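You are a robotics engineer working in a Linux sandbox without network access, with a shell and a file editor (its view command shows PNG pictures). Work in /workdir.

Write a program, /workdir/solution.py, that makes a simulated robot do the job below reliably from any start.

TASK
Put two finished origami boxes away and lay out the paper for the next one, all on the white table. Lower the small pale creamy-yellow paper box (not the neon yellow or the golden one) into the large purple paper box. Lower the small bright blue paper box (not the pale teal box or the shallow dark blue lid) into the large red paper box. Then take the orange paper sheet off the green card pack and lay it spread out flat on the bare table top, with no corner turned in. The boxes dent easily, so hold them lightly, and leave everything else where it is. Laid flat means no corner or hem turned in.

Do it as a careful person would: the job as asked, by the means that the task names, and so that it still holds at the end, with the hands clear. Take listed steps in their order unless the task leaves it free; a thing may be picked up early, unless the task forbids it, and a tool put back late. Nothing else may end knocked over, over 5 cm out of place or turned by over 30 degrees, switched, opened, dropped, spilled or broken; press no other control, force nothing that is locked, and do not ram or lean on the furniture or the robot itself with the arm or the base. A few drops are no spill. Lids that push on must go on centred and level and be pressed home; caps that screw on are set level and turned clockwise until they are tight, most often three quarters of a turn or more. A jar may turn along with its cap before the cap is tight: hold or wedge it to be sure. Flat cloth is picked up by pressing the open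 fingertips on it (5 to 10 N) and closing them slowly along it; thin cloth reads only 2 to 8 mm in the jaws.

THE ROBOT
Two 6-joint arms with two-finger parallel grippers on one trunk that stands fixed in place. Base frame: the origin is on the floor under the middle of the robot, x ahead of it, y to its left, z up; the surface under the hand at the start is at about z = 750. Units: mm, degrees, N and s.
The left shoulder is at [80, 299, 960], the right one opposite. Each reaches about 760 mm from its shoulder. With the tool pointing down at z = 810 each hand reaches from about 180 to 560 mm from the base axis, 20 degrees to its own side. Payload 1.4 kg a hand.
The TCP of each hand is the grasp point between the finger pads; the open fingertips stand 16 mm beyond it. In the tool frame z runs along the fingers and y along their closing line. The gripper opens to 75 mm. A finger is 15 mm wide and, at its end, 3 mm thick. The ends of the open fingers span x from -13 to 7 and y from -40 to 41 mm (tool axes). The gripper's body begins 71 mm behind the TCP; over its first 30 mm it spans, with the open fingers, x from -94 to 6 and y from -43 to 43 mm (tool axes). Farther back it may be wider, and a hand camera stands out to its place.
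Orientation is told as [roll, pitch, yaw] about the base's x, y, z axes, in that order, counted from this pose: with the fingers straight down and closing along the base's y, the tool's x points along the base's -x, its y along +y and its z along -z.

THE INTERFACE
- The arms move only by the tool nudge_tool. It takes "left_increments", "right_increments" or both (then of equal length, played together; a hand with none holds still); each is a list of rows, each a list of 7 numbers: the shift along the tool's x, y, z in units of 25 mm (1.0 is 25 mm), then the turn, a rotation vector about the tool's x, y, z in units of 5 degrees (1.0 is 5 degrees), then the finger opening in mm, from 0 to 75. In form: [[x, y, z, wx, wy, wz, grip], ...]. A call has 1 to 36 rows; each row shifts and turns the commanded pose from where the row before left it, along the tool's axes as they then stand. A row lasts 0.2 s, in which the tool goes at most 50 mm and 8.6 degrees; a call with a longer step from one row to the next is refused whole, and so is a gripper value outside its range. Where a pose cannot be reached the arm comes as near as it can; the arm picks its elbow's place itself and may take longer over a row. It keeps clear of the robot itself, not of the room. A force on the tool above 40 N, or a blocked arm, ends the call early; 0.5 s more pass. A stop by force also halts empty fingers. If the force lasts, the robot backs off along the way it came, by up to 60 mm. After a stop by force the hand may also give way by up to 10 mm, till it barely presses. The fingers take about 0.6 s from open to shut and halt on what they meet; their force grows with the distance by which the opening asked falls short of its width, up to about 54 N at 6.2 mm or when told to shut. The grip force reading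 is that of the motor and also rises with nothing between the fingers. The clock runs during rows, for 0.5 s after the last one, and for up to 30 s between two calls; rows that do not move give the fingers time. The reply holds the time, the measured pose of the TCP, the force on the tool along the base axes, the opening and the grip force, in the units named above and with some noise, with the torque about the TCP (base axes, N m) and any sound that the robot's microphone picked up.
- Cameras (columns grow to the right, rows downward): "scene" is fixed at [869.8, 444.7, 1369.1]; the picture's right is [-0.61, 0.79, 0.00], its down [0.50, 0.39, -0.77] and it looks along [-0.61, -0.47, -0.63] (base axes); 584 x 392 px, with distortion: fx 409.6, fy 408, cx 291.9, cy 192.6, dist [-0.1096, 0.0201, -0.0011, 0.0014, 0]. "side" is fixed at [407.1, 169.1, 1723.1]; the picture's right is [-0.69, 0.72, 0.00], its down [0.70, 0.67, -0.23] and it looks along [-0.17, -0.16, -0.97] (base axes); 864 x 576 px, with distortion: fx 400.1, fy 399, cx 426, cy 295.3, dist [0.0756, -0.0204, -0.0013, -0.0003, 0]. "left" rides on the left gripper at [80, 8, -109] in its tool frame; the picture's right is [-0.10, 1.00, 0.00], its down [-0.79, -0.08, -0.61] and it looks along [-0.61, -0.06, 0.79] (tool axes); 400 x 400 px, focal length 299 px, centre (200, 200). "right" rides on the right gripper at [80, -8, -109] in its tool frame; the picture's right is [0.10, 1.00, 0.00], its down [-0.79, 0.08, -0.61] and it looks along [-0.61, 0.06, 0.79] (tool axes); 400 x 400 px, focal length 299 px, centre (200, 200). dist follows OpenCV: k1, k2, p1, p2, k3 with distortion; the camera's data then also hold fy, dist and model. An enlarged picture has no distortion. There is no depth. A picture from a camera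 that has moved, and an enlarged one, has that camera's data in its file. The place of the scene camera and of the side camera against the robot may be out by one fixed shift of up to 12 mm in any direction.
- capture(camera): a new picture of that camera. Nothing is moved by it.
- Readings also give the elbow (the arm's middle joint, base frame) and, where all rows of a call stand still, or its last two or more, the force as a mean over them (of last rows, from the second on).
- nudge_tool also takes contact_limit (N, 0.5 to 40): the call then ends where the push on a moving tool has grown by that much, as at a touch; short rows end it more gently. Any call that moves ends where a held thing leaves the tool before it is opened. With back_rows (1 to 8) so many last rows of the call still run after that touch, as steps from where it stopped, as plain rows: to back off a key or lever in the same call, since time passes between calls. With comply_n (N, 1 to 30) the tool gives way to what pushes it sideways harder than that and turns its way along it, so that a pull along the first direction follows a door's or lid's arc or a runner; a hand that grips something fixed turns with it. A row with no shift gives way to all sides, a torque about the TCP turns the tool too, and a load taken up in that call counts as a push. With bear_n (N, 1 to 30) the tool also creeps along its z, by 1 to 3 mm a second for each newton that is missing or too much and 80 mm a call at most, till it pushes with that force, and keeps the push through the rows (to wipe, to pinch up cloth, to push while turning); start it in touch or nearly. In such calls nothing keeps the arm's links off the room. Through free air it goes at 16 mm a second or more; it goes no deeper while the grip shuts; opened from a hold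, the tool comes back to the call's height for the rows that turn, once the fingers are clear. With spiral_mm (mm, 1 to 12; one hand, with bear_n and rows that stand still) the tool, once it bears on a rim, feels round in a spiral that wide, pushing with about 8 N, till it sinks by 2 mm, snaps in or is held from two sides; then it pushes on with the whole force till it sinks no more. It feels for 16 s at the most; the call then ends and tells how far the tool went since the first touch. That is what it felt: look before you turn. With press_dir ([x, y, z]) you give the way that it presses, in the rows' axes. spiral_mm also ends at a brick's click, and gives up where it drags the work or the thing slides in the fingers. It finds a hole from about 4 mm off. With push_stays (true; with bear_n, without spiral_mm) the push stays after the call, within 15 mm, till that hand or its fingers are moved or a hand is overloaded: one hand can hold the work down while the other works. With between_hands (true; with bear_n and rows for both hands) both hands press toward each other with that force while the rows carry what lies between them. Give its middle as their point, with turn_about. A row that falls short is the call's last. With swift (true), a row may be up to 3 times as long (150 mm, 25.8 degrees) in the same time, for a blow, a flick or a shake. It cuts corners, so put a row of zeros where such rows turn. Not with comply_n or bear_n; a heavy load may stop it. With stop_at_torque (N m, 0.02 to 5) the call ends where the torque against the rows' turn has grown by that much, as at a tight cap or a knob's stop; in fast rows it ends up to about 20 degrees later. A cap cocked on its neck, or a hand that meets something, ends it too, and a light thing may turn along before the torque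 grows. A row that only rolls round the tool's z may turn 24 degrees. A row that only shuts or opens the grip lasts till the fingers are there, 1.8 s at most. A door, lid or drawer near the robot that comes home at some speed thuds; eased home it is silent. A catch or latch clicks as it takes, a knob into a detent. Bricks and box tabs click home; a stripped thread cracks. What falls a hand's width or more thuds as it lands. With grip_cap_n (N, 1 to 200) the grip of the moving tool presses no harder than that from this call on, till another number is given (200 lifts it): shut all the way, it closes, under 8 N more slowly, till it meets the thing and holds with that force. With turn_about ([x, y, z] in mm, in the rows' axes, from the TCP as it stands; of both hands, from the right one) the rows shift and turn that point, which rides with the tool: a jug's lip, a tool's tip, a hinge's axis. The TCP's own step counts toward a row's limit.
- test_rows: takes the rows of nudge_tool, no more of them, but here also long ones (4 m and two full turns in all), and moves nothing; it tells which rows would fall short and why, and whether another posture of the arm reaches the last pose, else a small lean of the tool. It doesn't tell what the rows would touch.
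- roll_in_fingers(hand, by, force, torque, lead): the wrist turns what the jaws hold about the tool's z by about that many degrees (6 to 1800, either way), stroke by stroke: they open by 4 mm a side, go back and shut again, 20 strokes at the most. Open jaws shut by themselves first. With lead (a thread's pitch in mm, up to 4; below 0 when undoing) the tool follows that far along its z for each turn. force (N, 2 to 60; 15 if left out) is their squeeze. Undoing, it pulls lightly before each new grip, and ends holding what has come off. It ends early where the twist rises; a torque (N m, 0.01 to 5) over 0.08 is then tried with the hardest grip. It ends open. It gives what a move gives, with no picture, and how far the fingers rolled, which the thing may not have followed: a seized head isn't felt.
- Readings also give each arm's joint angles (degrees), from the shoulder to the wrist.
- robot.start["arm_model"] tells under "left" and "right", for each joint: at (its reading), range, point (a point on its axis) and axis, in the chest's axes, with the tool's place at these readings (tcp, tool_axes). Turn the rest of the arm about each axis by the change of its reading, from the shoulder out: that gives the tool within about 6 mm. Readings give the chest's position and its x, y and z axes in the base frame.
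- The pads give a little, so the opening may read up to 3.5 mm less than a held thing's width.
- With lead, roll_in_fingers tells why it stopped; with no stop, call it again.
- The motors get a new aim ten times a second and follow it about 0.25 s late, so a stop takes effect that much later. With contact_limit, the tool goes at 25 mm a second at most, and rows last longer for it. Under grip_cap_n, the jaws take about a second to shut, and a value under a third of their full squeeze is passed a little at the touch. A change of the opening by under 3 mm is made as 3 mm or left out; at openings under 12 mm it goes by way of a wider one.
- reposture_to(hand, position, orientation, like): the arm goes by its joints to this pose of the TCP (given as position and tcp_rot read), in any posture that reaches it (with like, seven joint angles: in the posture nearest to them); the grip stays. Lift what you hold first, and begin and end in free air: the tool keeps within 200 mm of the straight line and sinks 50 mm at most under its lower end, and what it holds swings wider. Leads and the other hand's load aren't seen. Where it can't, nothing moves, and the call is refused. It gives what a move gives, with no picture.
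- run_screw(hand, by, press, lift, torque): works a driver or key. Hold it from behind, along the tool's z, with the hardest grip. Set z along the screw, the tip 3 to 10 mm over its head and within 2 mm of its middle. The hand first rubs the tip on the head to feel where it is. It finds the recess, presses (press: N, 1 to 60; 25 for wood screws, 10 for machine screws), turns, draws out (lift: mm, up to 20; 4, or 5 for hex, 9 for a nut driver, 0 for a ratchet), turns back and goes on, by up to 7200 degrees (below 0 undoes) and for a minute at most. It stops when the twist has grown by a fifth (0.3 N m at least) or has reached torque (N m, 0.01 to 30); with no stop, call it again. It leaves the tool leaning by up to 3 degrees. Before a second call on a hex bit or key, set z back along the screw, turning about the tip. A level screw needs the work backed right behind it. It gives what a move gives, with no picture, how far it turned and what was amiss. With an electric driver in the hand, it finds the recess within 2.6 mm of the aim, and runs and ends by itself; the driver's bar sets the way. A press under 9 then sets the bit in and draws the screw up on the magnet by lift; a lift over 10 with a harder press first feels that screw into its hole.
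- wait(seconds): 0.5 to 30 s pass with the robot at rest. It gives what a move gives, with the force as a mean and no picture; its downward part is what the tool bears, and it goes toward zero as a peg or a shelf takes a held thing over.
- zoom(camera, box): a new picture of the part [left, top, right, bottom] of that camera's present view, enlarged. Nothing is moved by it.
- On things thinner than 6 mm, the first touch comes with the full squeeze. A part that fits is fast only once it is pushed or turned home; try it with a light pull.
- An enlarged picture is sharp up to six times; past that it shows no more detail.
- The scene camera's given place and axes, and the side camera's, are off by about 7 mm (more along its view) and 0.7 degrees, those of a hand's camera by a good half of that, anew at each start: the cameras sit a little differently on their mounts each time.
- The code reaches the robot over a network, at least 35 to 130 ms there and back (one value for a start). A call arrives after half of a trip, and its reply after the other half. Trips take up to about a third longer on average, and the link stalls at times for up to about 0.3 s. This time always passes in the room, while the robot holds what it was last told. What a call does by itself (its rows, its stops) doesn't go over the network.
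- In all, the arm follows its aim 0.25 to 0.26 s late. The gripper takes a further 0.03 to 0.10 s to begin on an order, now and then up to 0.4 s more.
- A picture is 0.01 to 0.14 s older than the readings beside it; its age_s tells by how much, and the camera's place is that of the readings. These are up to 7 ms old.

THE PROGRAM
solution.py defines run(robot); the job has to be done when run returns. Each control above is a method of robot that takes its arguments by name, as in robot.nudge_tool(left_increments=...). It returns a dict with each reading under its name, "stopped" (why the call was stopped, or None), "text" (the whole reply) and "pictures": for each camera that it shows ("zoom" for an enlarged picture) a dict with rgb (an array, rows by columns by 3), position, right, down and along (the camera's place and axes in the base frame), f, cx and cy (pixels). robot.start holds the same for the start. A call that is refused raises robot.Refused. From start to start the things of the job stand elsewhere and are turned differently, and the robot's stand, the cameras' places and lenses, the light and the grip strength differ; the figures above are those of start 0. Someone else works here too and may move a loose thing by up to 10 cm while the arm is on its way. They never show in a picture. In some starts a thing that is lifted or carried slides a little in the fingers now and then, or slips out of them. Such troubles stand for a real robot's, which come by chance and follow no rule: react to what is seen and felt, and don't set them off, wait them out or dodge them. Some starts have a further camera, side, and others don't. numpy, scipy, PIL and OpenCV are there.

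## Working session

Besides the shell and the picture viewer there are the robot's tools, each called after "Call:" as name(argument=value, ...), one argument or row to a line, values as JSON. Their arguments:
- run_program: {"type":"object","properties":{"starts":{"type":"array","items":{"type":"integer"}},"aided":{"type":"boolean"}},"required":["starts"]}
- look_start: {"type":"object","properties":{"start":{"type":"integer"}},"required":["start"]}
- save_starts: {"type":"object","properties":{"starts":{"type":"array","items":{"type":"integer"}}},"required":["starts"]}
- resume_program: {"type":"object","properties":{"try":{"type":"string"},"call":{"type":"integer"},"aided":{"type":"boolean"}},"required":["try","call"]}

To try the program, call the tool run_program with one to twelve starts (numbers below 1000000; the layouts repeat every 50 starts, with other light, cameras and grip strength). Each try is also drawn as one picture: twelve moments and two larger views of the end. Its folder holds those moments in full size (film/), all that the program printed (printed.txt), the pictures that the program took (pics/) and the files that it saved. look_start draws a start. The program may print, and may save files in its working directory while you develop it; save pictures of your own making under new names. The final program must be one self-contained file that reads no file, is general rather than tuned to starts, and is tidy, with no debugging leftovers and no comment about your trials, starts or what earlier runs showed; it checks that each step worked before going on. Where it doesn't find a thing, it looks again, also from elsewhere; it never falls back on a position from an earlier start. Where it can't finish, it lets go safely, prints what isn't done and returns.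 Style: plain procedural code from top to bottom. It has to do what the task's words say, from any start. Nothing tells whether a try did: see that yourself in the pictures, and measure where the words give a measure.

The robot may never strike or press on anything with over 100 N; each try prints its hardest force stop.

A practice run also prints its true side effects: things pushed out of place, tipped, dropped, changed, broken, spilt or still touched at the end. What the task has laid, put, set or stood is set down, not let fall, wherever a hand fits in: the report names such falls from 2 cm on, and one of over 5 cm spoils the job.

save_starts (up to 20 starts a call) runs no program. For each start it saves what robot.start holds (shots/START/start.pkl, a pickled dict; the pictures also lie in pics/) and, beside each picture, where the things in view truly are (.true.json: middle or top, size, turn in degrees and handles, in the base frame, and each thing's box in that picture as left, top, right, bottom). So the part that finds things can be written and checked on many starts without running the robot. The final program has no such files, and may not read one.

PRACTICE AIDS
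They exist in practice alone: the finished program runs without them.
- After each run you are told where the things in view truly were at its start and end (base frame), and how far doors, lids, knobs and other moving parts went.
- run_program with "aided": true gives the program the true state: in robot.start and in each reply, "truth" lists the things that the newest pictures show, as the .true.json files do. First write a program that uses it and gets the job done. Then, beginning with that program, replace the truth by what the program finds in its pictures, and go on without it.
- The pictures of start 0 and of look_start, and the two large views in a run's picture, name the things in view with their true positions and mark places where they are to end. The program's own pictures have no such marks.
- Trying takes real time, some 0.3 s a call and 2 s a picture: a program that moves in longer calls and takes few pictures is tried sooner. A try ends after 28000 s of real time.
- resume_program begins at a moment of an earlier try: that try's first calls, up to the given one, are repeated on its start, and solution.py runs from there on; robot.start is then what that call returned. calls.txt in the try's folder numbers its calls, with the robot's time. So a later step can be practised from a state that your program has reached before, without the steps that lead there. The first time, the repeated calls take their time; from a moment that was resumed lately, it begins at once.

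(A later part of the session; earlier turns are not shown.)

View /workdir/dev/c.png

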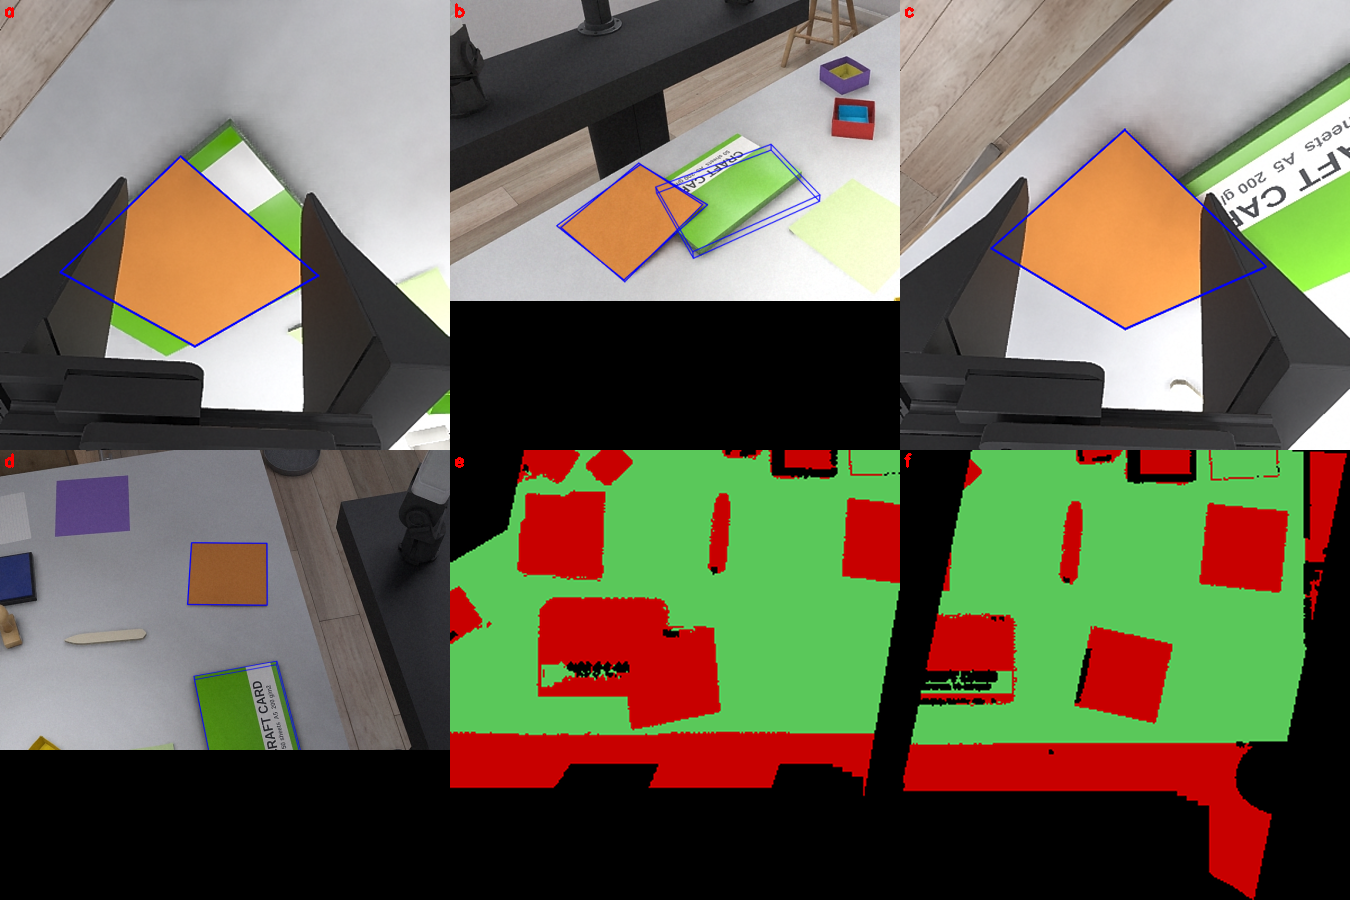

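```bash
cd /workdir && wc -l src/*.py dev/*.py && cat src/a_head.py src/b_arm.py
```

```text
   129 src/a_head.py
   171 src/b_arm.py
   269 src/c_vis.py
   101 src/d_find.py
   119 src/e_plan.py
   201 src/f_box.py
   188 src/g_sheet.py
    23 src/z_run.py
    15 dev/beam.py
    14 dev/beam2.py
    25 dev/camerr.py
     5 dev/cat.py
    23 dev/col.py
    73 dev/dbg.py
    24 dev/e1.py
    19 dev/e2.py
    17 dev/e3.py
    34 dev/e4.py
    49 dev/e5.py
    26 dev/e6.py
    24 dev/e7.py
    10 dev/e8.py
    25 dev/e9.py
    14 dev/hs.py
    49 dev/kin.py
    75 dev/lib0.py
    22 dev/load.py
    16 dev/mont.py
    18 dev/ortho.py
    15 dev/t1.py
    17 dev/t2.py
    12 dev/t3.py
    28 dev/t4.py
    21 dev/t5.py
    13 dev/t6.py
     7 dev/t7.py
    25 dev/t8.py
    34 dev/t9.py
    14 dev/tab.py
    11 dev/v.py
   119 dev/vis0.py
     7 dev/vlog.py
  2101 total
"""Put two origami boxes into larger ones and lay a paper sheet on the bare table.

A small box is carried by a light pinch on one wall, since a grip across it would
dent it. The sheet is slid off its pack under the fingertips, since a pinch would
crease it. Things are found by colour and placed by fitting their outlines.

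Lengths are in mm and angles in degrees, in the base frame. The pose of a thing is
"at" (the middle of its underside) and "axes"; that of a hand is the point between
its fingertips and the tool's axes. A heading is a turn about the vertical, and a
lean swings the fingers forward about their closing line.
"""
import itertools

import cv2
import numpy as np
from scipy import ndimage
from scipy.spatial.transform import Rotation

HANDS = ("left", "right")
UP = np.array([0.0, 0.0, 1.0])
TABLE = 750.0

# The things: length, width, height; hue, its tolerance, least and most saturation.
SIZE = {"pale yellow": (53.5, 53.5, 26), "blue": (54.2, 54.2, 26),
        "purple": (74, 74, 36), "red": (74, 74, 36),
        "sheet": (150, 150, 0), "pack": (212, 150, 13)}
COLOUR = {"pale yellow": (56, 11, 0.30, 0.86), "blue": (197, 13, 0.45, 1.0),
          "purple": (264, 18, 0.25, 0.85), "red": (1, 12, 0.40, 1.0),
          "sheet": (27, 9, 0.45, 0.92), "pack": (97, 14, 0.20, 1.0)}
BOXES = ("pale yellow", "blue", "purple", "red")
CORNERS = np.array(list(itertools.product((-0.5, 0.5), (-0.5, 0.5), (0, 1))))

# The robot: its hand in tool axes from the fingertips, and the beam under its arms.
DOWN = np.diag([-1.0, 1.0, -1.0])
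TIP = np.array([-3.0, 0.0, 16.0])
CAMERA = np.array([83.0, 0.0, -125.0])
CAMERA_RADIUS = 18
HULL = np.array([*itertools.product((-91, -40, 13), (-49, 0, 49), (-75, -115)),
                 *itertools.product((-10, 10), (-22, 22), (0, -40))], float)
BEAM = np.array([[-80.0, -430.0, 800.0], [160.0, 430.0, 860.0]])
ARM_FOOT_RADIUS = 42
ROWS = 36

# Where the left hand looks for what the fixed cameras miss: x, y and heading.
LOOKOUTS = ((400, 60, -25), (480, 300, 0), (380, 540, 35), (300, 100, -80), (300, 520, 100))

# Finger openings, and how the boxes are handled.
OPEN, STRADDLE, PINCH, LET_GO = 75, 26, 1.5, 6.5
PINCH_DEPTH = 15
CARRY_HEIGHT = TABLE + 66
TRAVEL_HEIGHT = TABLE + 110
LEANS = (0, 6, 12, 18, 24, 28, 32, 36, 40, 44)

# How the sheet is slid: finger opening, push in N, and the places to press on it.
SLIDE_OPENING, SLIDE_PUSH = 16, 2
PRESS_CELLS = list(itertools.product((-6, -4, -2, 0, 2, 4, 6), repeat=2))

# The side of a cell in maps of the table, and of a step in planning the sheet's way.
CELL, STRIDE = 4.5, 9


# ---------------------------------------------------------------- geometry

def turn(axis, angle):
    return Rotation.from_euler(axis, angle, degrees=True).as_matrix()


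def spin(vector):
    return Rotation.from_rotvec(vector, degrees=True).as_matrix()


def spin_between(first, second):
    """The rotation vector, in the first axes, that turns them into the second."""
    return Rotation.from_matrix(first.T @ second).as_rotvec(degrees=True)


def wrap(angle):
    return (angle + 180) % 360 - 180


def bearing(vector):
    return np.degrees(np.arctan2(vector[1], vector[0]))


def heading_of(axes):
    return bearing(axes[:, 1]) - 90


def apart(first, second):
    """The level distance between two points."""
    return np.hypot(first[0] - second[0], first[1] - second[1])


def pointing(heading, lean=0):
    return turn("z", heading) @ turn("y", -lean) @ DOWN


def facing(axes, heading):
    """The axes of a square thing, relabelled by quarter turns to face the heading."""
    return axes @ turn("z", 90 * round(wrap(heading - heading_of(axes)) / 90))


def tilt_of(axes):
    return np.degrees(np.arccos(np.clip(axes[2, 2], -1, 1)))


def corners(name, at, axes):
    return at + (CORNERS * SIZE[name]) @ axes.T


def gap_to(thing, points):
    """The level distance of points from the outline of a thing; below 0 inside it."""
    local = (points - thing["at"])[..., :2] @ turn("z", heading_of(thing["axes"]))[:2, :2]
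    excess = np.abs(local) - np.array(SIZE[thing["name"]][:2]) / 2
    return np.linalg.norm(np.maximum(excess, 0), axis=-1) + np.minimum(excess.max(-1), 0)


def lattice(at, heading, cell, count):
    """A level square grid of points, with so many cells to each side of its middle."""
    steps = np.arange(-count, count + 1) * cell
    return at + np.stack(np.broadcast_arrays(steps[:, None], steps, 0), -1) @ turn("z", heading).T


def ramp(value, soft, hard):
    """A cost that is 0 up to the soft limit, 1 at the hard one and infinite past it."""
    share = np.maximum((value - soft) / (hard - soft), 0)
    return np.where(share > 1, np.inf, share ** 2)


# ---------------------------------------------------------------- arms

def read_arm(start, hand):
    """The link lengths and offsets of an arm, from the robot's own model of it."""
    model = start["arm_model"][hand]
    point = np.array(model["point"]) + start["chest position"]
    axis, angle = np.array(model["axis"]), model["at"]
    tool_axes = np.array(model["tool_axes"]).T
    tip = np.array(model["tcp"]) + start["chest position"] + tool_axes @ TIP
    wrist = point[5] + axis[5] * ((point[6] - point[5]) @ axis[5])
    forearm = point[4] - point[3]
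    slope = np.degrees(np.arctan2(forearm @ np.cross(axis[1], UP), forearm[2]))
    return {"foot": np.array([*point[0][:2], point[1][2]]),
            "shoulder": apart(point[0], point[1]),
            "upper": np.linalg.norm(point[3] - point[1]),
            "fore": np.linalg.norm(forearm),
            "last": np.linalg.norm(wrist - point[4]),
            "kink": slope - angle[1] - angle[3],
            "wrist": tool_axes.T @ (wrist - tip)}


def room_to_body(arm, tips, axes):
    """The least gap between the hand and the robot's beam or the arm's own foot."""
    points = tips[:, None] + np.vstack([HULL, CAMERA]) @ axes.T
    to_beam = np.linalg.norm(points - np.clip(points, *BEAM), axis=2)
    to_foot = np.linalg.norm((points - arm["foot"])[..., :2], axis=2) - ARM_FOOT_RADIUS
    gaps = np.minimum(to_beam, to_foot)
    gaps[:, -1] -= CAMERA_RADIUS
    return gaps.min(1)


def posture(arm, tips, axes):
    """The joint angles for fingertip poses: the arm's bearing, elbow, wrist nod and roll."""
    wrist = np.atleast_2d(tips) + axes @ arm["wrist"] - arm["foot"]
    radius = np.hypot(wrist[:, 0], wrist[:, 1])
    outward = wrist * [1, 1, 0] / radius[:, None]
    pitch = np.arctan2(outward @ axes[:, 2], axes[2, 2]) % (2 * np.pi)
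    ahead = radius - arm["shoulder"] - arm["last"] * np.sin(pitch)
    above = wrist[:, 2] - arm["last"] * np.cos(pitch)
    upper, fore = arm["upper"], arm["fore"]
    cosine = (ahead ** 2 + above ** 2 - upper ** 2 - fore ** 2) / (2 * upper * fore)
    elbow = np.arccos(np.clip(cosine, -1, 1))
    dip = np.arctan2(upper * np.sin(elbow), fore + upper * np.cos(elbow))
    nod = pitch - np.arctan2(ahead, above) - dip + np.radians(arm["kink"])
    hinge = np.outer(np.sin(pitch), UP) - np.cos(pitch)[:, None] * outward
    roll = np.arctan2(np.cross(hinge, axes[:, 2]) @ axes[:, 0], -hinge @ axes[:, 0])
    return np.degrees([np.arctan2(outward[:, 1], outward[:, 0]), elbow, nod, roll])


def strain(arm, tips, axes, reserve=6):
    """How near fingertip poses come to the arm's limits; infinite beyond them."""
    swing, elbow, nod, roll = np.abs(posture(arm, tips, axes))
    return (ramp(elbow, 52, 13 + 1.5 * reserve) + ramp(elbow, 136, 148)
            + ramp(nod, 70, 87 - reserve / 2) + ramp(roll, 85, 116 - reserve)
            + ramp(swing, 107, 134)
            + 2 * ramp(room_to_body(arm, np.atleast_2d(tips), axes), 35, 6 + reserve))


def tool(bot, hand):
    """The fingertip point and the tool's axes as they are read."""
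    reading = bot["reading"]
    axes = turn("xyz", reading[hand + "_tcp_rot"]) @ DOWN
    return np.array(reading[hand + "_position"]) + axes @ TIP, axes


def way(arm, start, goal, shares):
    """Poses along a straight line, turning the way round that the wrist can follow."""
    headings, rests = [], []
    for tip, axes in (start, goal):
        outward = posture(arm, tip, axes)[0, 0]
        headings.append(outward + wrap(heading_of(axes) - outward))
        rests.append(turn("z", -headings[-1]) @ axes)
    rest = spin_between(*rests)
    return [(start[0] + share * (goal[0] - start[0]),
             turn("z", np.interp(share, (0, 1), headings)) @ rests[0] @ spin(share * rest))
            for share in shares]


def paced_way(arm, start, goal, step):
    """A pose for each row, eased in and out, and slower where the elbow has far to go.

    The soft arm swings far off its line when a joint starts or stops abruptly.
    """
    shares = np.linspace(0, 1, 25)
    poses = way(arm, start, goal, shares)
    efforts = [max(np.linalg.norm(second[0] - first[0]) / step,
                   np.linalg.norm(spin_between(first[1], second[1])) / 7,
                   np.abs(posture(arm, *second) - posture(arm, *first))[:2].max() * 6 / step, 1e-6)
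               for first, second in zip(poses, poses[1:])]
    total = np.cumsum([0] + efforts)
    count = int(1.6 * total[-1]) + 2
    calls = -(-count // ROWS)
    times = np.linspace(0, calls, 1 + (count if calls == 1 else calls * ROWS))
    eased = (times // 1 + np.sin(times % 1 * np.pi / 2) ** 2) / calls
    return way(arm, start, goal, np.interp(eased * total[-1], total, shares))


def play(bot, hand, rows, **options):
    """Run rows on one hand; False if the robot cut them short."""
    for first in range(0, len(rows), ROWS):
        increments = {hand + "_increments": rows[first:first + ROWS]}
        bot["reading"] = bot["robot"].nudge_tool(**increments, **options)
        if bot["reading"]["stopped"]:
            print(f"The {hand} hand stopped: {bot['reading']['stopped']}")
            return False
    return True


def glide(bot, hand, tip, axes, step=35, **options):
    """Command the difference between the pose that is read and the one wanted."""
    poses = paced_way(bot["arm"][hand], tool(bot, hand), (tip, axes), step)
    rows = []
    for (tip0, axes0), (tip1, axes1) in zip(poses, poses[1:]):
        shift = axes0.T @ (tip1 - axes1 @ TIP - tip0 + axes0 @ TIP)
        rows.append([*(shift / 25).tolist(), *(spin_between(axes0, axes1) / 5).tolist(),
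                     bot["grip"][hand]])
    return play(bot, hand, rows, **options)


def move(bot, hand, tip, axes, within=6.0, step=35):
    """Glide to a pose, and again while joint friction leaves the hand short of it."""
    for _ in range(4):
        if not glide(bot, hand, tip, axes, step):
            return False
        if np.linalg.norm(tool(bot, hand)[0] - tip) < within:
            break
    return True


def rise(bot, hand, height, step=20):
    tip, axes = tool(bot, hand)
    if tip[2] > height - 6:
        return True
    return move(bot, hand, np.array([tip[0], tip[1], height]), axes, step=step)


def travel(bot, hand, tip, axes, height=TRAVEL_HEIGHT):
    """Go up to a safe height, across, and down to the pose."""
    arm, (here, turned) = bot["arm"][hand], tool(bot, hand)
    for level in (height, height + 40, height + 80):
        first, last = (np.array([p[0], p[1], max(p[2], level)]) for p in (here, tip))
        poses = way(arm, (first, turned), (last, axes), np.linspace(0, 1, 25))
        if min(room_to_body(arm, p[None], a)[0] for p, a in poses) > 8:
            break
    return (rise(bot, hand, level)
            and (last[2] == tip[2] or glide(bot, hand, last, axes))
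            and move(bot, hand, tip, axes))


def set_fingers(bot, hand, opening, **options):
    bot["grip"][hand] = float(opening)
    play(bot, hand, [[0.0] * 6 + [float(opening)]], **options)


def park(bot, hand, outward=0):
    """Bring the hand high up beside its shoulder, out of the way."""
    side = 1 if hand == "left" else -1
    tip = np.array([260.0 + outward, side * 440.0, TABLE + 290])
    if np.linalg.norm(tool(bot, hand)[0] - tip) > 20:
        travel(bot, hand, tip, pointing(side * 20, 12))


def go_to(bot, hand, tip, axes, opening):
    """Travel to a pose with an empty hand, once the other one is parked."""
    park(bot, HANDS[hand == "left"])
    rise(bot, hand, min(tip[2], TRAVEL_HEIGHT))
    bot["grip"][hand] = float(opening)
    near = apart(tool(bot, hand)[0], tip) < 60
    return travel(bot, hand, tip, axes, min(tip[2], TRAVEL_HEIGHT) if near else TRAVEL_HEIGHT)
```

```bash
cd /workdir && cat src/c_vis.py src/d_find.py
```

```text
# ---------------------------------------------------------------- pictures

def develop(picture):
    """Add colours measured against the white of the table to a picture."""
    rgb = cv2.GaussianBlur(picture["rgb"].astype(np.float32), (0, 0), 0.7)
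    top = rgb.max(2)
    grey = (top - rgb.min(2) < 0.22 * top) & (top < 250)
    white = np.full(3, 200, np.float32)
    if grey.any():
        white = np.median(rgb[grey & (top >= np.percentile(top[grey], 70))], 0)
    even = rgb / white * (white.mean() / max(white.mean(), 110))
    hue, saturation, value = cv2.split(cv2.cvtColor(even, cv2.COLOR_RGB2HSV))
    saturation[rgb.min(2) > 248] = 0
    return dict(picture, fixed=True, even=even, hue=hue, saturation=saturation, value=value,
                axes=np.array([picture["right"], picture["down"], picture["along"]]).T,
                focus=np.array([picture["f"], picture.get("fy", picture["f"])]),
                centre=np.array([picture["cx"], picture["cy"]]) - 0.5)


def limb_points(bot, hand):
    """Points strung along an arm and its hand."""
    arm, (tip, axes) = bot["arm"][hand], tool(bot, hand)
    wrist = tip + axes @ arm["wrist"]
    joints = [arm["foot"] - UP * 80, arm["foot"], np.array(bot["reading"][hand + "_elbow"]),
              wrist - axes[:, 2] * arm["last"], tip + axes @ [-35, 0, -50]]
    return np.vstack([np.linspace(a, b, 7) for a, b in zip(joints, joints[1:])]
                     + [tip + axes @ [45, 0, -125]])


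def look(bot, camera, part=None):
    """A new picture, or an enlarged part of one, with what is known about its camera."""
    if part is None:
        picture = develop(bot["robot"].capture(camera=camera)["pictures"][camera])
    else:
        picture = develop(bot["robot"].zoom(camera=camera, box=part)["pictures"]["zoom"])
    picture.update(camera=camera, fixed=camera not in HANDS)
    picture["limbs"] = np.vstack([limb_points(bot, hand) for hand in HANDS if hand != camera])
    if camera in HANDS:
        picture["position"] = picture["position"] - tool(bot, camera)[1] @ bot["mount"][camera]
    return picture


def look_at(bot, camera, point, radius):
    """An enlarged picture of the table round a point from a fixed camera, or None."""
    whole = bot["lens"][camera]
    rim = [point + radius * turn("z", angle)[:, 0] for angle in range(0, 360, 30)]
    pixels, size = project(whole, np.array(rim)), whole["hue"].shape[::-1]
    low, high = np.clip(pixels.min(0), 0, size), np.clip(pixels.max(0), 0, size)
    if (high - low).min() > 40:
        return look(bot, camera, [int(value) for value in (*low, *high)])
    return None


def project(picture, points):
    """The pixels at which points in the base frame appear."""
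    local = (points - picture["position"]) @ picture["axes"]
    x, y = (local[..., k] / np.maximum(local[..., 2], 1) for k in (0, 1))
    if "dist" in picture:
        k1, k2, p1, p2 = picture["dist"][:4]
        r2 = np.minimum(x * x + y * y, 2.5)
        radial = 1 + k1 * r2 + k2 * r2 * r2
        x, y = (x * radial + 2 * p1 * x * y + p2 * (r2 + 2 * x * x),
                y * radial + 2 * p2 * x * y + p1 * (r2 + 2 * y * y))
    return np.stack([x, y], -1) * picture["focus"] + picture["centre"]


def ground(picture, pixel, height):
    """The point at a given height that a pixel shows."""
    flat = (pixel - picture["centre"]) / picture["focus"]
    if "dist" in picture:
        flat = cv2.undistortPoints(flat.reshape(1, 1, 2), np.eye(3), np.array(picture["dist"]))
    ray = picture["axes"] @ [*flat.ravel(), 1]
    return picture["position"] + ray * (height - picture["position"][2]) / min(ray[2], -0.01)


def sample(image, pixels):
    return cv2.remap(image, np.clip(pixels, -9, 9999).astype(np.float32), None, cv2.INTER_LINEAR)


def polygon(shape, pixels):
    """A mask of the convex hull of some pixels."""
    mask = np.zeros(shape, np.uint8)
    hull = cv2.convexHull(np.round(np.clip(pixels, -9999, 9999) * 4).astype(np.int32))
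    return cv2.fillConvexPoly(mask, hull, 1, shift=2) > 0


def area(pixels):
    return max(cv2.contourArea(cv2.convexHull(pixels.astype(np.float32))), 1)


def despeckle(mask):
    return cv2.morphologyEx(mask.astype(np.uint8), cv2.MORPH_OPEN, np.ones((3, 3))) > 0


def grow(mask, pixels):
    return cv2.dilate(mask.astype(np.uint8), np.ones((2 * pixels + 1,) * 2)) > 0


def coloured(picture, name):
    hue, tolerance, least, most = COLOUR[name]
    off, saturation = wrap(picture["hue"] - hue), picture["saturation"]
    if name == "pale yellow":
        most = most - 0.03 * np.maximum(off, 0)  # neon yellow is greener and stronger
    return ((np.abs(off) < tolerance) & (saturation > least) & (saturation <= most)
            & (saturation * picture["value"] > 0.07))


def evidence(picture, name, behind=()):
    """Per pixel: 1 for the thing's colour, 0 where it may be hidden, else -1."""
    hidden = (picture["value"] < 0.42) & (picture["saturation"] * picture["value"] < 0.07)
    for other in behind:
        hidden |= coloured(picture, other)
    signs = np.where(coloured(picture, name), 1, -1)
    return np.where(grow(despeckle(hidden), 2), 0, signs).astype(np.float32)


def mount_error(picture, tip, axes):
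    """The camera's shift on its mount, by the open fingertips; None if they are unclear."""
    tips = tip + np.array([[10, -39, -2], [10, 39, -2]]) @ axes.T
    dark = despeckle((picture["value"] < 0.55) & (picture["saturation"] * picture["value"] < 0.14))
    parts = ndimage.label(dark)[0]
    fingers = np.isin(parts, parts[-1][dark[-1]])
    seen = []
    for u, v in project(picture, tips).round().astype(int):
        rows, columns = np.nonzero(fingers[v - 35:v + 35, u - 35:u + 35])
        if len(rows) == 0:
            return None
        seen.append([u - 35 + columns[rows < rows.min() + 4].mean(), v - 35.5 + rows.min()])
    shift = np.zeros(3)
    for _ in range(4):
        misses = [(project(picture, tips + axes @ (shift + nudge)) - seen).ravel()
                  for nudge in np.vstack([np.zeros(3), np.eye(3)])]
        shift -= np.linalg.lstsq((misses[1:] - misses[0]).T, misses[0], rcond=None)[0]
    return shift if np.linalg.norm(misses[0]) < 2.5 and np.abs(shift).max() < 15 else None


# ---------------------------------------------------------------- outlines

def trace(picture, signs, name, at, axes, reach):
    """Points on the model's outline, their normals, and the edge seen near each."""
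    body = CORNERS * SIZE[name]
    pixels = project(picture, at + body @ axes.T)
    hull = cv2.convexHull(pixels.astype(np.float32), returnPoints=False).ravel()
    points, normals = [], []
    for a, b in zip(hull, np.roll(hull, -1)):
        run = pixels[b] - pixels[a]
        count = int(min(np.linalg.norm(body[b] - body[a]) / 3, np.linalg.norm(run) / 2))
        for share in np.linspace(0.06, 0.94, count):
            points.append(body[a] + share * (body[b] - body[a]))
            normals.append(np.array([run[1], -run[0]]) / np.linalg.norm(run))
    if not points:
        return np.zeros((0, 3)), np.zeros((0, 2)), np.zeros((0, 2))
    points, normals = np.array(points), np.array(normals)
    edges = project(picture, at + points @ axes.T)
    offsets = np.arange(-reach - 3, reach + 4)
    profiles = sample(signs, edges[:, None] + offsets[:, None] * normals[:, None])
    drop = ndimage.correlate1d(profiles, [1, 1, 1, 0, -1, -1, -1], axis=1)[:, 3:-3]
    best = np.argmax(drop - 0.3 * np.abs(offsets[3:-3]) / reach, axis=1)
    edges = edges + (best - reach)[:, None] * normals
    # The edge lies where the colour is halfway between the inside and the outside.
    offsets = np.arange(-3, 3.1, 0.5)
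    colours = sample(picture["even"], edges[:, None] + offsets[:, None] * normals[:, None])
    colours = colours - colours[:, -2:].mean(1, keepdims=True)
    inside = colours[:, :2].mean(1, keepdims=True)
    shares = np.clip((colours * inside).sum(2) / ((inside ** 2).sum(2) + 1e-6), 0, 1)
    edges = edges + (shares.sum(1) / 2 - 3.25)[:, None] * normals
    clear = drop.max(1) > 4
    return points[clear], normals[clear], edges[clear]


def refine(picture, signs, name, at, axes, spread):
    """Fit a thing's outline. spread: how far its pose may be off, along and about its axes."""
    scale = picture["f"] / np.linalg.norm(at - picture["position"])
    stiffness = np.diag(1 / np.square(spread, dtype=float))
    change = np.zeros(6)

    def pose(change):
        return at + axes @ change[:3], axes @ spin(change[3:])

    def misses(change):
        place, turned = pose(change)
        pixels = project(picture, place + points @ turned.T)
        return ((pixels - edges) * normals).sum(1) / max(scale, 0.5)

    for reach in (12, 8, 5, 3, 3):
        points, normals, edges = trace(picture, signs, name, *pose(change), int(reach * scale) + 2)
        for _ in range(3):
            miss = misses(change)
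            slopes = np.array([misses(change + 0.1 * e) - miss for e in np.eye(6)]) / 0.1
            weighted = slopes * 0.45 / (1 + (4 * miss / reach) ** 2)
            change = change - np.linalg.solve(weighted @ slopes.T + stiffness,
                                              weighted @ miss + stiffness @ change)
    return rate(picture, signs, name, *pose(change))


def rate(picture, signs, name, at, axes):
    """A thing at a pose, with how well its outline matches and how much of it is seen."""
    pixels = project(picture, corners(name, at, axes))
    inside = polygon(signs.shape, pixels)
    around = grow(inside, max(3, int(0.1 * np.sqrt(area(pixels))))) & ~inside
    found = despeckle(signs > 0)
    hits = (found & inside).sum()
    claims = (inside & (signs != 0)).sum() + 2 * (found & around).sum()
    return {"name": name, "at": at, "axes": axes,
            "match": hits / max(claims, 1), "seen": hits / area(pixels)}


def look_alike(picture, signs, box):
    """True for a flat sheet of a box's colour, which has no shading, and for the golden box."""
    inside = polygon(signs.shape, project(picture, corners(box["name"], box["at"], box["axes"])))
    core = despeckle(signs > 0) & ~grow(~inside, 1)
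    if not core.any():
        return True
    dim, bright = np.percentile(picture["value"][core], (10, 90))
    strong = np.percentile(picture["saturation"][core], 30) > 0.66
    return bright < 1.09 * dim or (box["name"] == "pale yellow" and strong)


def align(picture, signs, name, at, choices):
    """Slide a thing's silhouette over the picture for each of some axes; keep the best."""
    pixels = project(picture, corners(name, at, choices[0]))
    middle, zoom = pixels.mean(0), 40 / np.ptp(pixels, axis=0).max()
    patch = cv2.warpAffine(signs, np.c_[zoom * np.eye(2), 50 - zoom * middle], (101, 101))
    results = []
    for axes in choices:
        shape = polygon((61, 61), (project(picture, corners(name, at, axes)) - middle) * zoom + 30)
        scores = cv2.matchTemplate(patch, shape.astype(np.float32), cv2.TM_CCORR)
        _, score, _, corner = cv2.minMaxLoc(scores)
        results.append((score, axes, (np.array(corner) - 20) / zoom))
    _, axes, shift = max(results, key=lambda result: result[0])
    centre = corners(name, at, axes).mean(0)
    return at + ground(picture, project(picture, centre) + shift, centre[2]) - centre, axes


def merit(thing):
    return thing["match"] * np.sqrt(thing["seen"]) if thing and thing["match"] > 0.72 else 0


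def locate(picture, name, height, near=(0, 0), radius=950, behind=(), leeway=8):
    """The best fit of a thing that stands at about a given height, or None."""
    signs = evidence(picture, name, behind)
    _, _, stats, middles = cv2.connectedComponentsWithStats(despeckle(signs > 0).astype(np.uint8))
    half = UP * SIZE[name][2] / 2
    headings = [turn("z", angle) for angle in range(0, 90, 10)]
    slant = 0.7 if picture["fixed"] else 3
    fits = [None]
    for size, middle in zip(stats[1:, 4], middles[1:]):
        at = ground(picture, middle, height + half[2]) - half
        share = size / area(project(picture, corners(name, at, np.eye(3))))
        if apart(at, near) < radius and 0.15 < share < 2.2:
            for _ in range(2):
                at, axes = align(picture, signs, name, at, headings)
            fit = refine(picture, signs, name, at, axes, (40, 40, leeway, slant, slant, 30))
            if name not in BOXES or not look_alike(picture, signs, fit):
                fits.append(fit)
    return max(fits, key=merit)


def follow(picture, thing, behind=()):
    """Find a thing again at or near its last pose, or None."""
    name, signs = thing["name"], evidence(picture, thing["name"], behind)
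    fit = refine(picture, signs, name, thing["at"], thing["axes"], (10, 10, 6, 2, 2, 10))
    if fit["match"] < 0.88 or fit["seen"] < 0.5:
        other = locate(picture, name, thing["at"][2], thing["at"], 160, behind, leeway=15)
        if merit(other) > 1.03 * merit(fit):
            fit = other
    return fit if merit(fit) > 0.45 else None


# ---------------------------------------------------------------- finding things

def calibrate_hands(bot):
    """Measure each hand camera against its fingertips, from a second place if need be."""
    for hand in HANDS:
        picture = develop(bot["reading_at_start"]["pictures"][hand])
        for outward in (0, 60, 120):
            if outward or bot["grip"][hand] < OPEN - 1:
                park(bot, hand, outward)
                set_fingers(bot, hand, OPEN)
                picture = look(bot, hand)
            shift = mount_error(picture, *tool(bot, hand))
            if shift is not None:
                bot["mount"][hand] = shift
                break


def best_of(pictures, name):
    """The best sighting of a thing; the fixed cameras place it better from afar."""
    height = TABLE + (13 if name in ("pale yellow", "sheet") else 0)
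    behind = [other for other in BOXES if other != name and name in BOXES]
    best, worth = None, 0
    for picture in pictures:
        thing = locate(picture, name, height, behind=behind)
        if merit(thing) * (1 if picture["fixed"] else 0.85) > worth:
            best, worth = thing, merit(thing) * (1 if picture["fixed"] else 0.85)
    return best


def overview(bot):
    """Pictures from the fixed cameras with the hands parked; notes where the boxes are."""
    for hand in HANDS:
        park(bot, hand)
    pictures = [look(bot, camera) for camera in bot["lens"]]
    sightings = [best_of(pictures, name) for name in BOXES]
    bot["things"] = {thing["name"]: thing for thing in sightings if thing}
    return pictures


def find(bot, name, pictures):
    """A thing as the pictures show it, else as a search with the hands does; or None."""
    thing = best_of(pictures, name)
    for (x, y, heading), hand in itertools.product(LOOKOUTS, HANDS):
        if merit(thing) > 0.6:
            break
        side = 1 if hand == "left" else -1
        go_to(bot, hand, np.array([x, side * y, TABLE + 210]), pointing(side * heading, 12), OPEN)
        views = [look(bot, camera) for camera in (hand, *bot["lens"])]
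        thing = max(thing, best_of(views, name), key=merit)
    return thing


def close_views(bot, point, radius):
    """Yield lists of pictures round a point: the fixed cameras', then some from a hand."""
    pictures = [look_at(bot, camera, point, radius) for camera in bot["lens"]]
    yield [picture for picture in pictures if picture]
    poses = []
    for hand, heading, lean in itertools.product(HANDS, range(-150, 180, 30), (-12, 0, 12, 24)):
        axes = pointing(heading, lean)
        tip = point + axes @ CAMERA * min(radius, 220) / -CAMERA[2]
        poses.append((strain(bot["arm"][hand], tip, axes)[0] + lean / 40, heading, hand, tip, axes))
    for _ in range(2):
        cost, heading, hand, tip, axes = min(poses, key=lambda pose: pose[0])
        poses = [pose for pose in poses if abs(wrap(pose[1] - heading)) > 45]
        if np.isfinite(cost) and go_to(bot, hand, tip, axes, OPEN):
            yield [look(bot, hand)]


def in_sight(picture, points):
    """Which points a picture shows, leaving out those behind the robot or seen too flat."""
    eye = picture["position"]
    rays = points - eye
    rays /= np.linalg.norm(rays, axis=-1, keepdims=True)
    clear = sample(np.ones(picture["hue"].shape, np.float32), project(picture, points)) > 0.99
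    clear &= (rays @ picture["axes"][:, 2] > 0.5) & (rays[..., 2] < (-0.3 if picture["fixed"] else -0.6))
    for height in np.linspace(*BEAM[:, 2], 4):
        hit = (eye + rays * (height - eye[2]) / np.minimum(rays[..., 2:], -0.01))[..., :2]
        clear &= ~((hit > BEAM[0, :2] - 15) & (hit < BEAM[1, :2] + 15)).all(-1)
    limbs = picture["limbs"] - eye
    distance = np.linalg.norm(limbs, axis=1)
    return clear & (rays @ limbs.T < np.sqrt(np.maximum(distance ** 2 - 75 ** 2, 0))).all(-1)


def table_map(pictures, points):
    """Two masks over a grid: where bare table was seen, and where anything else was."""
    bare, taken = np.zeros((2, *points.shape[:2]), bool)
    for picture in pictures:
        brightness = np.log(np.maximum(cv2.GaussianBlur(picture["value"], (0, 0), 0.8), 0.05))
        rough = cv2.morphologyEx(brightness, cv2.MORPH_GRADIENT, np.ones((3, 3))) > 0.07
        tinted = cv2.GaussianBlur(picture["saturation"], (0, 0), 1.0) > 0.085
        dark = (picture["value"] < 0.55) & (picture["saturation"] * picture["value"] < 0.07)
        pixels = project(picture, points)
        other = sample((rough | tinted).astype(np.float32), pixels) > 0.5
        known = in_sight(picture, points) & (sample(grow(dark, 3).astype(np.float32), pixels) == 0)
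        bare |= known & ~other
        taken |= known & other
    parts = ndimage.label(taken, np.ones((3, 3)))[0]
    taken &= (np.bincount(parts.ravel()) > 4)[parts]
    return bare & ~taken, taken
```

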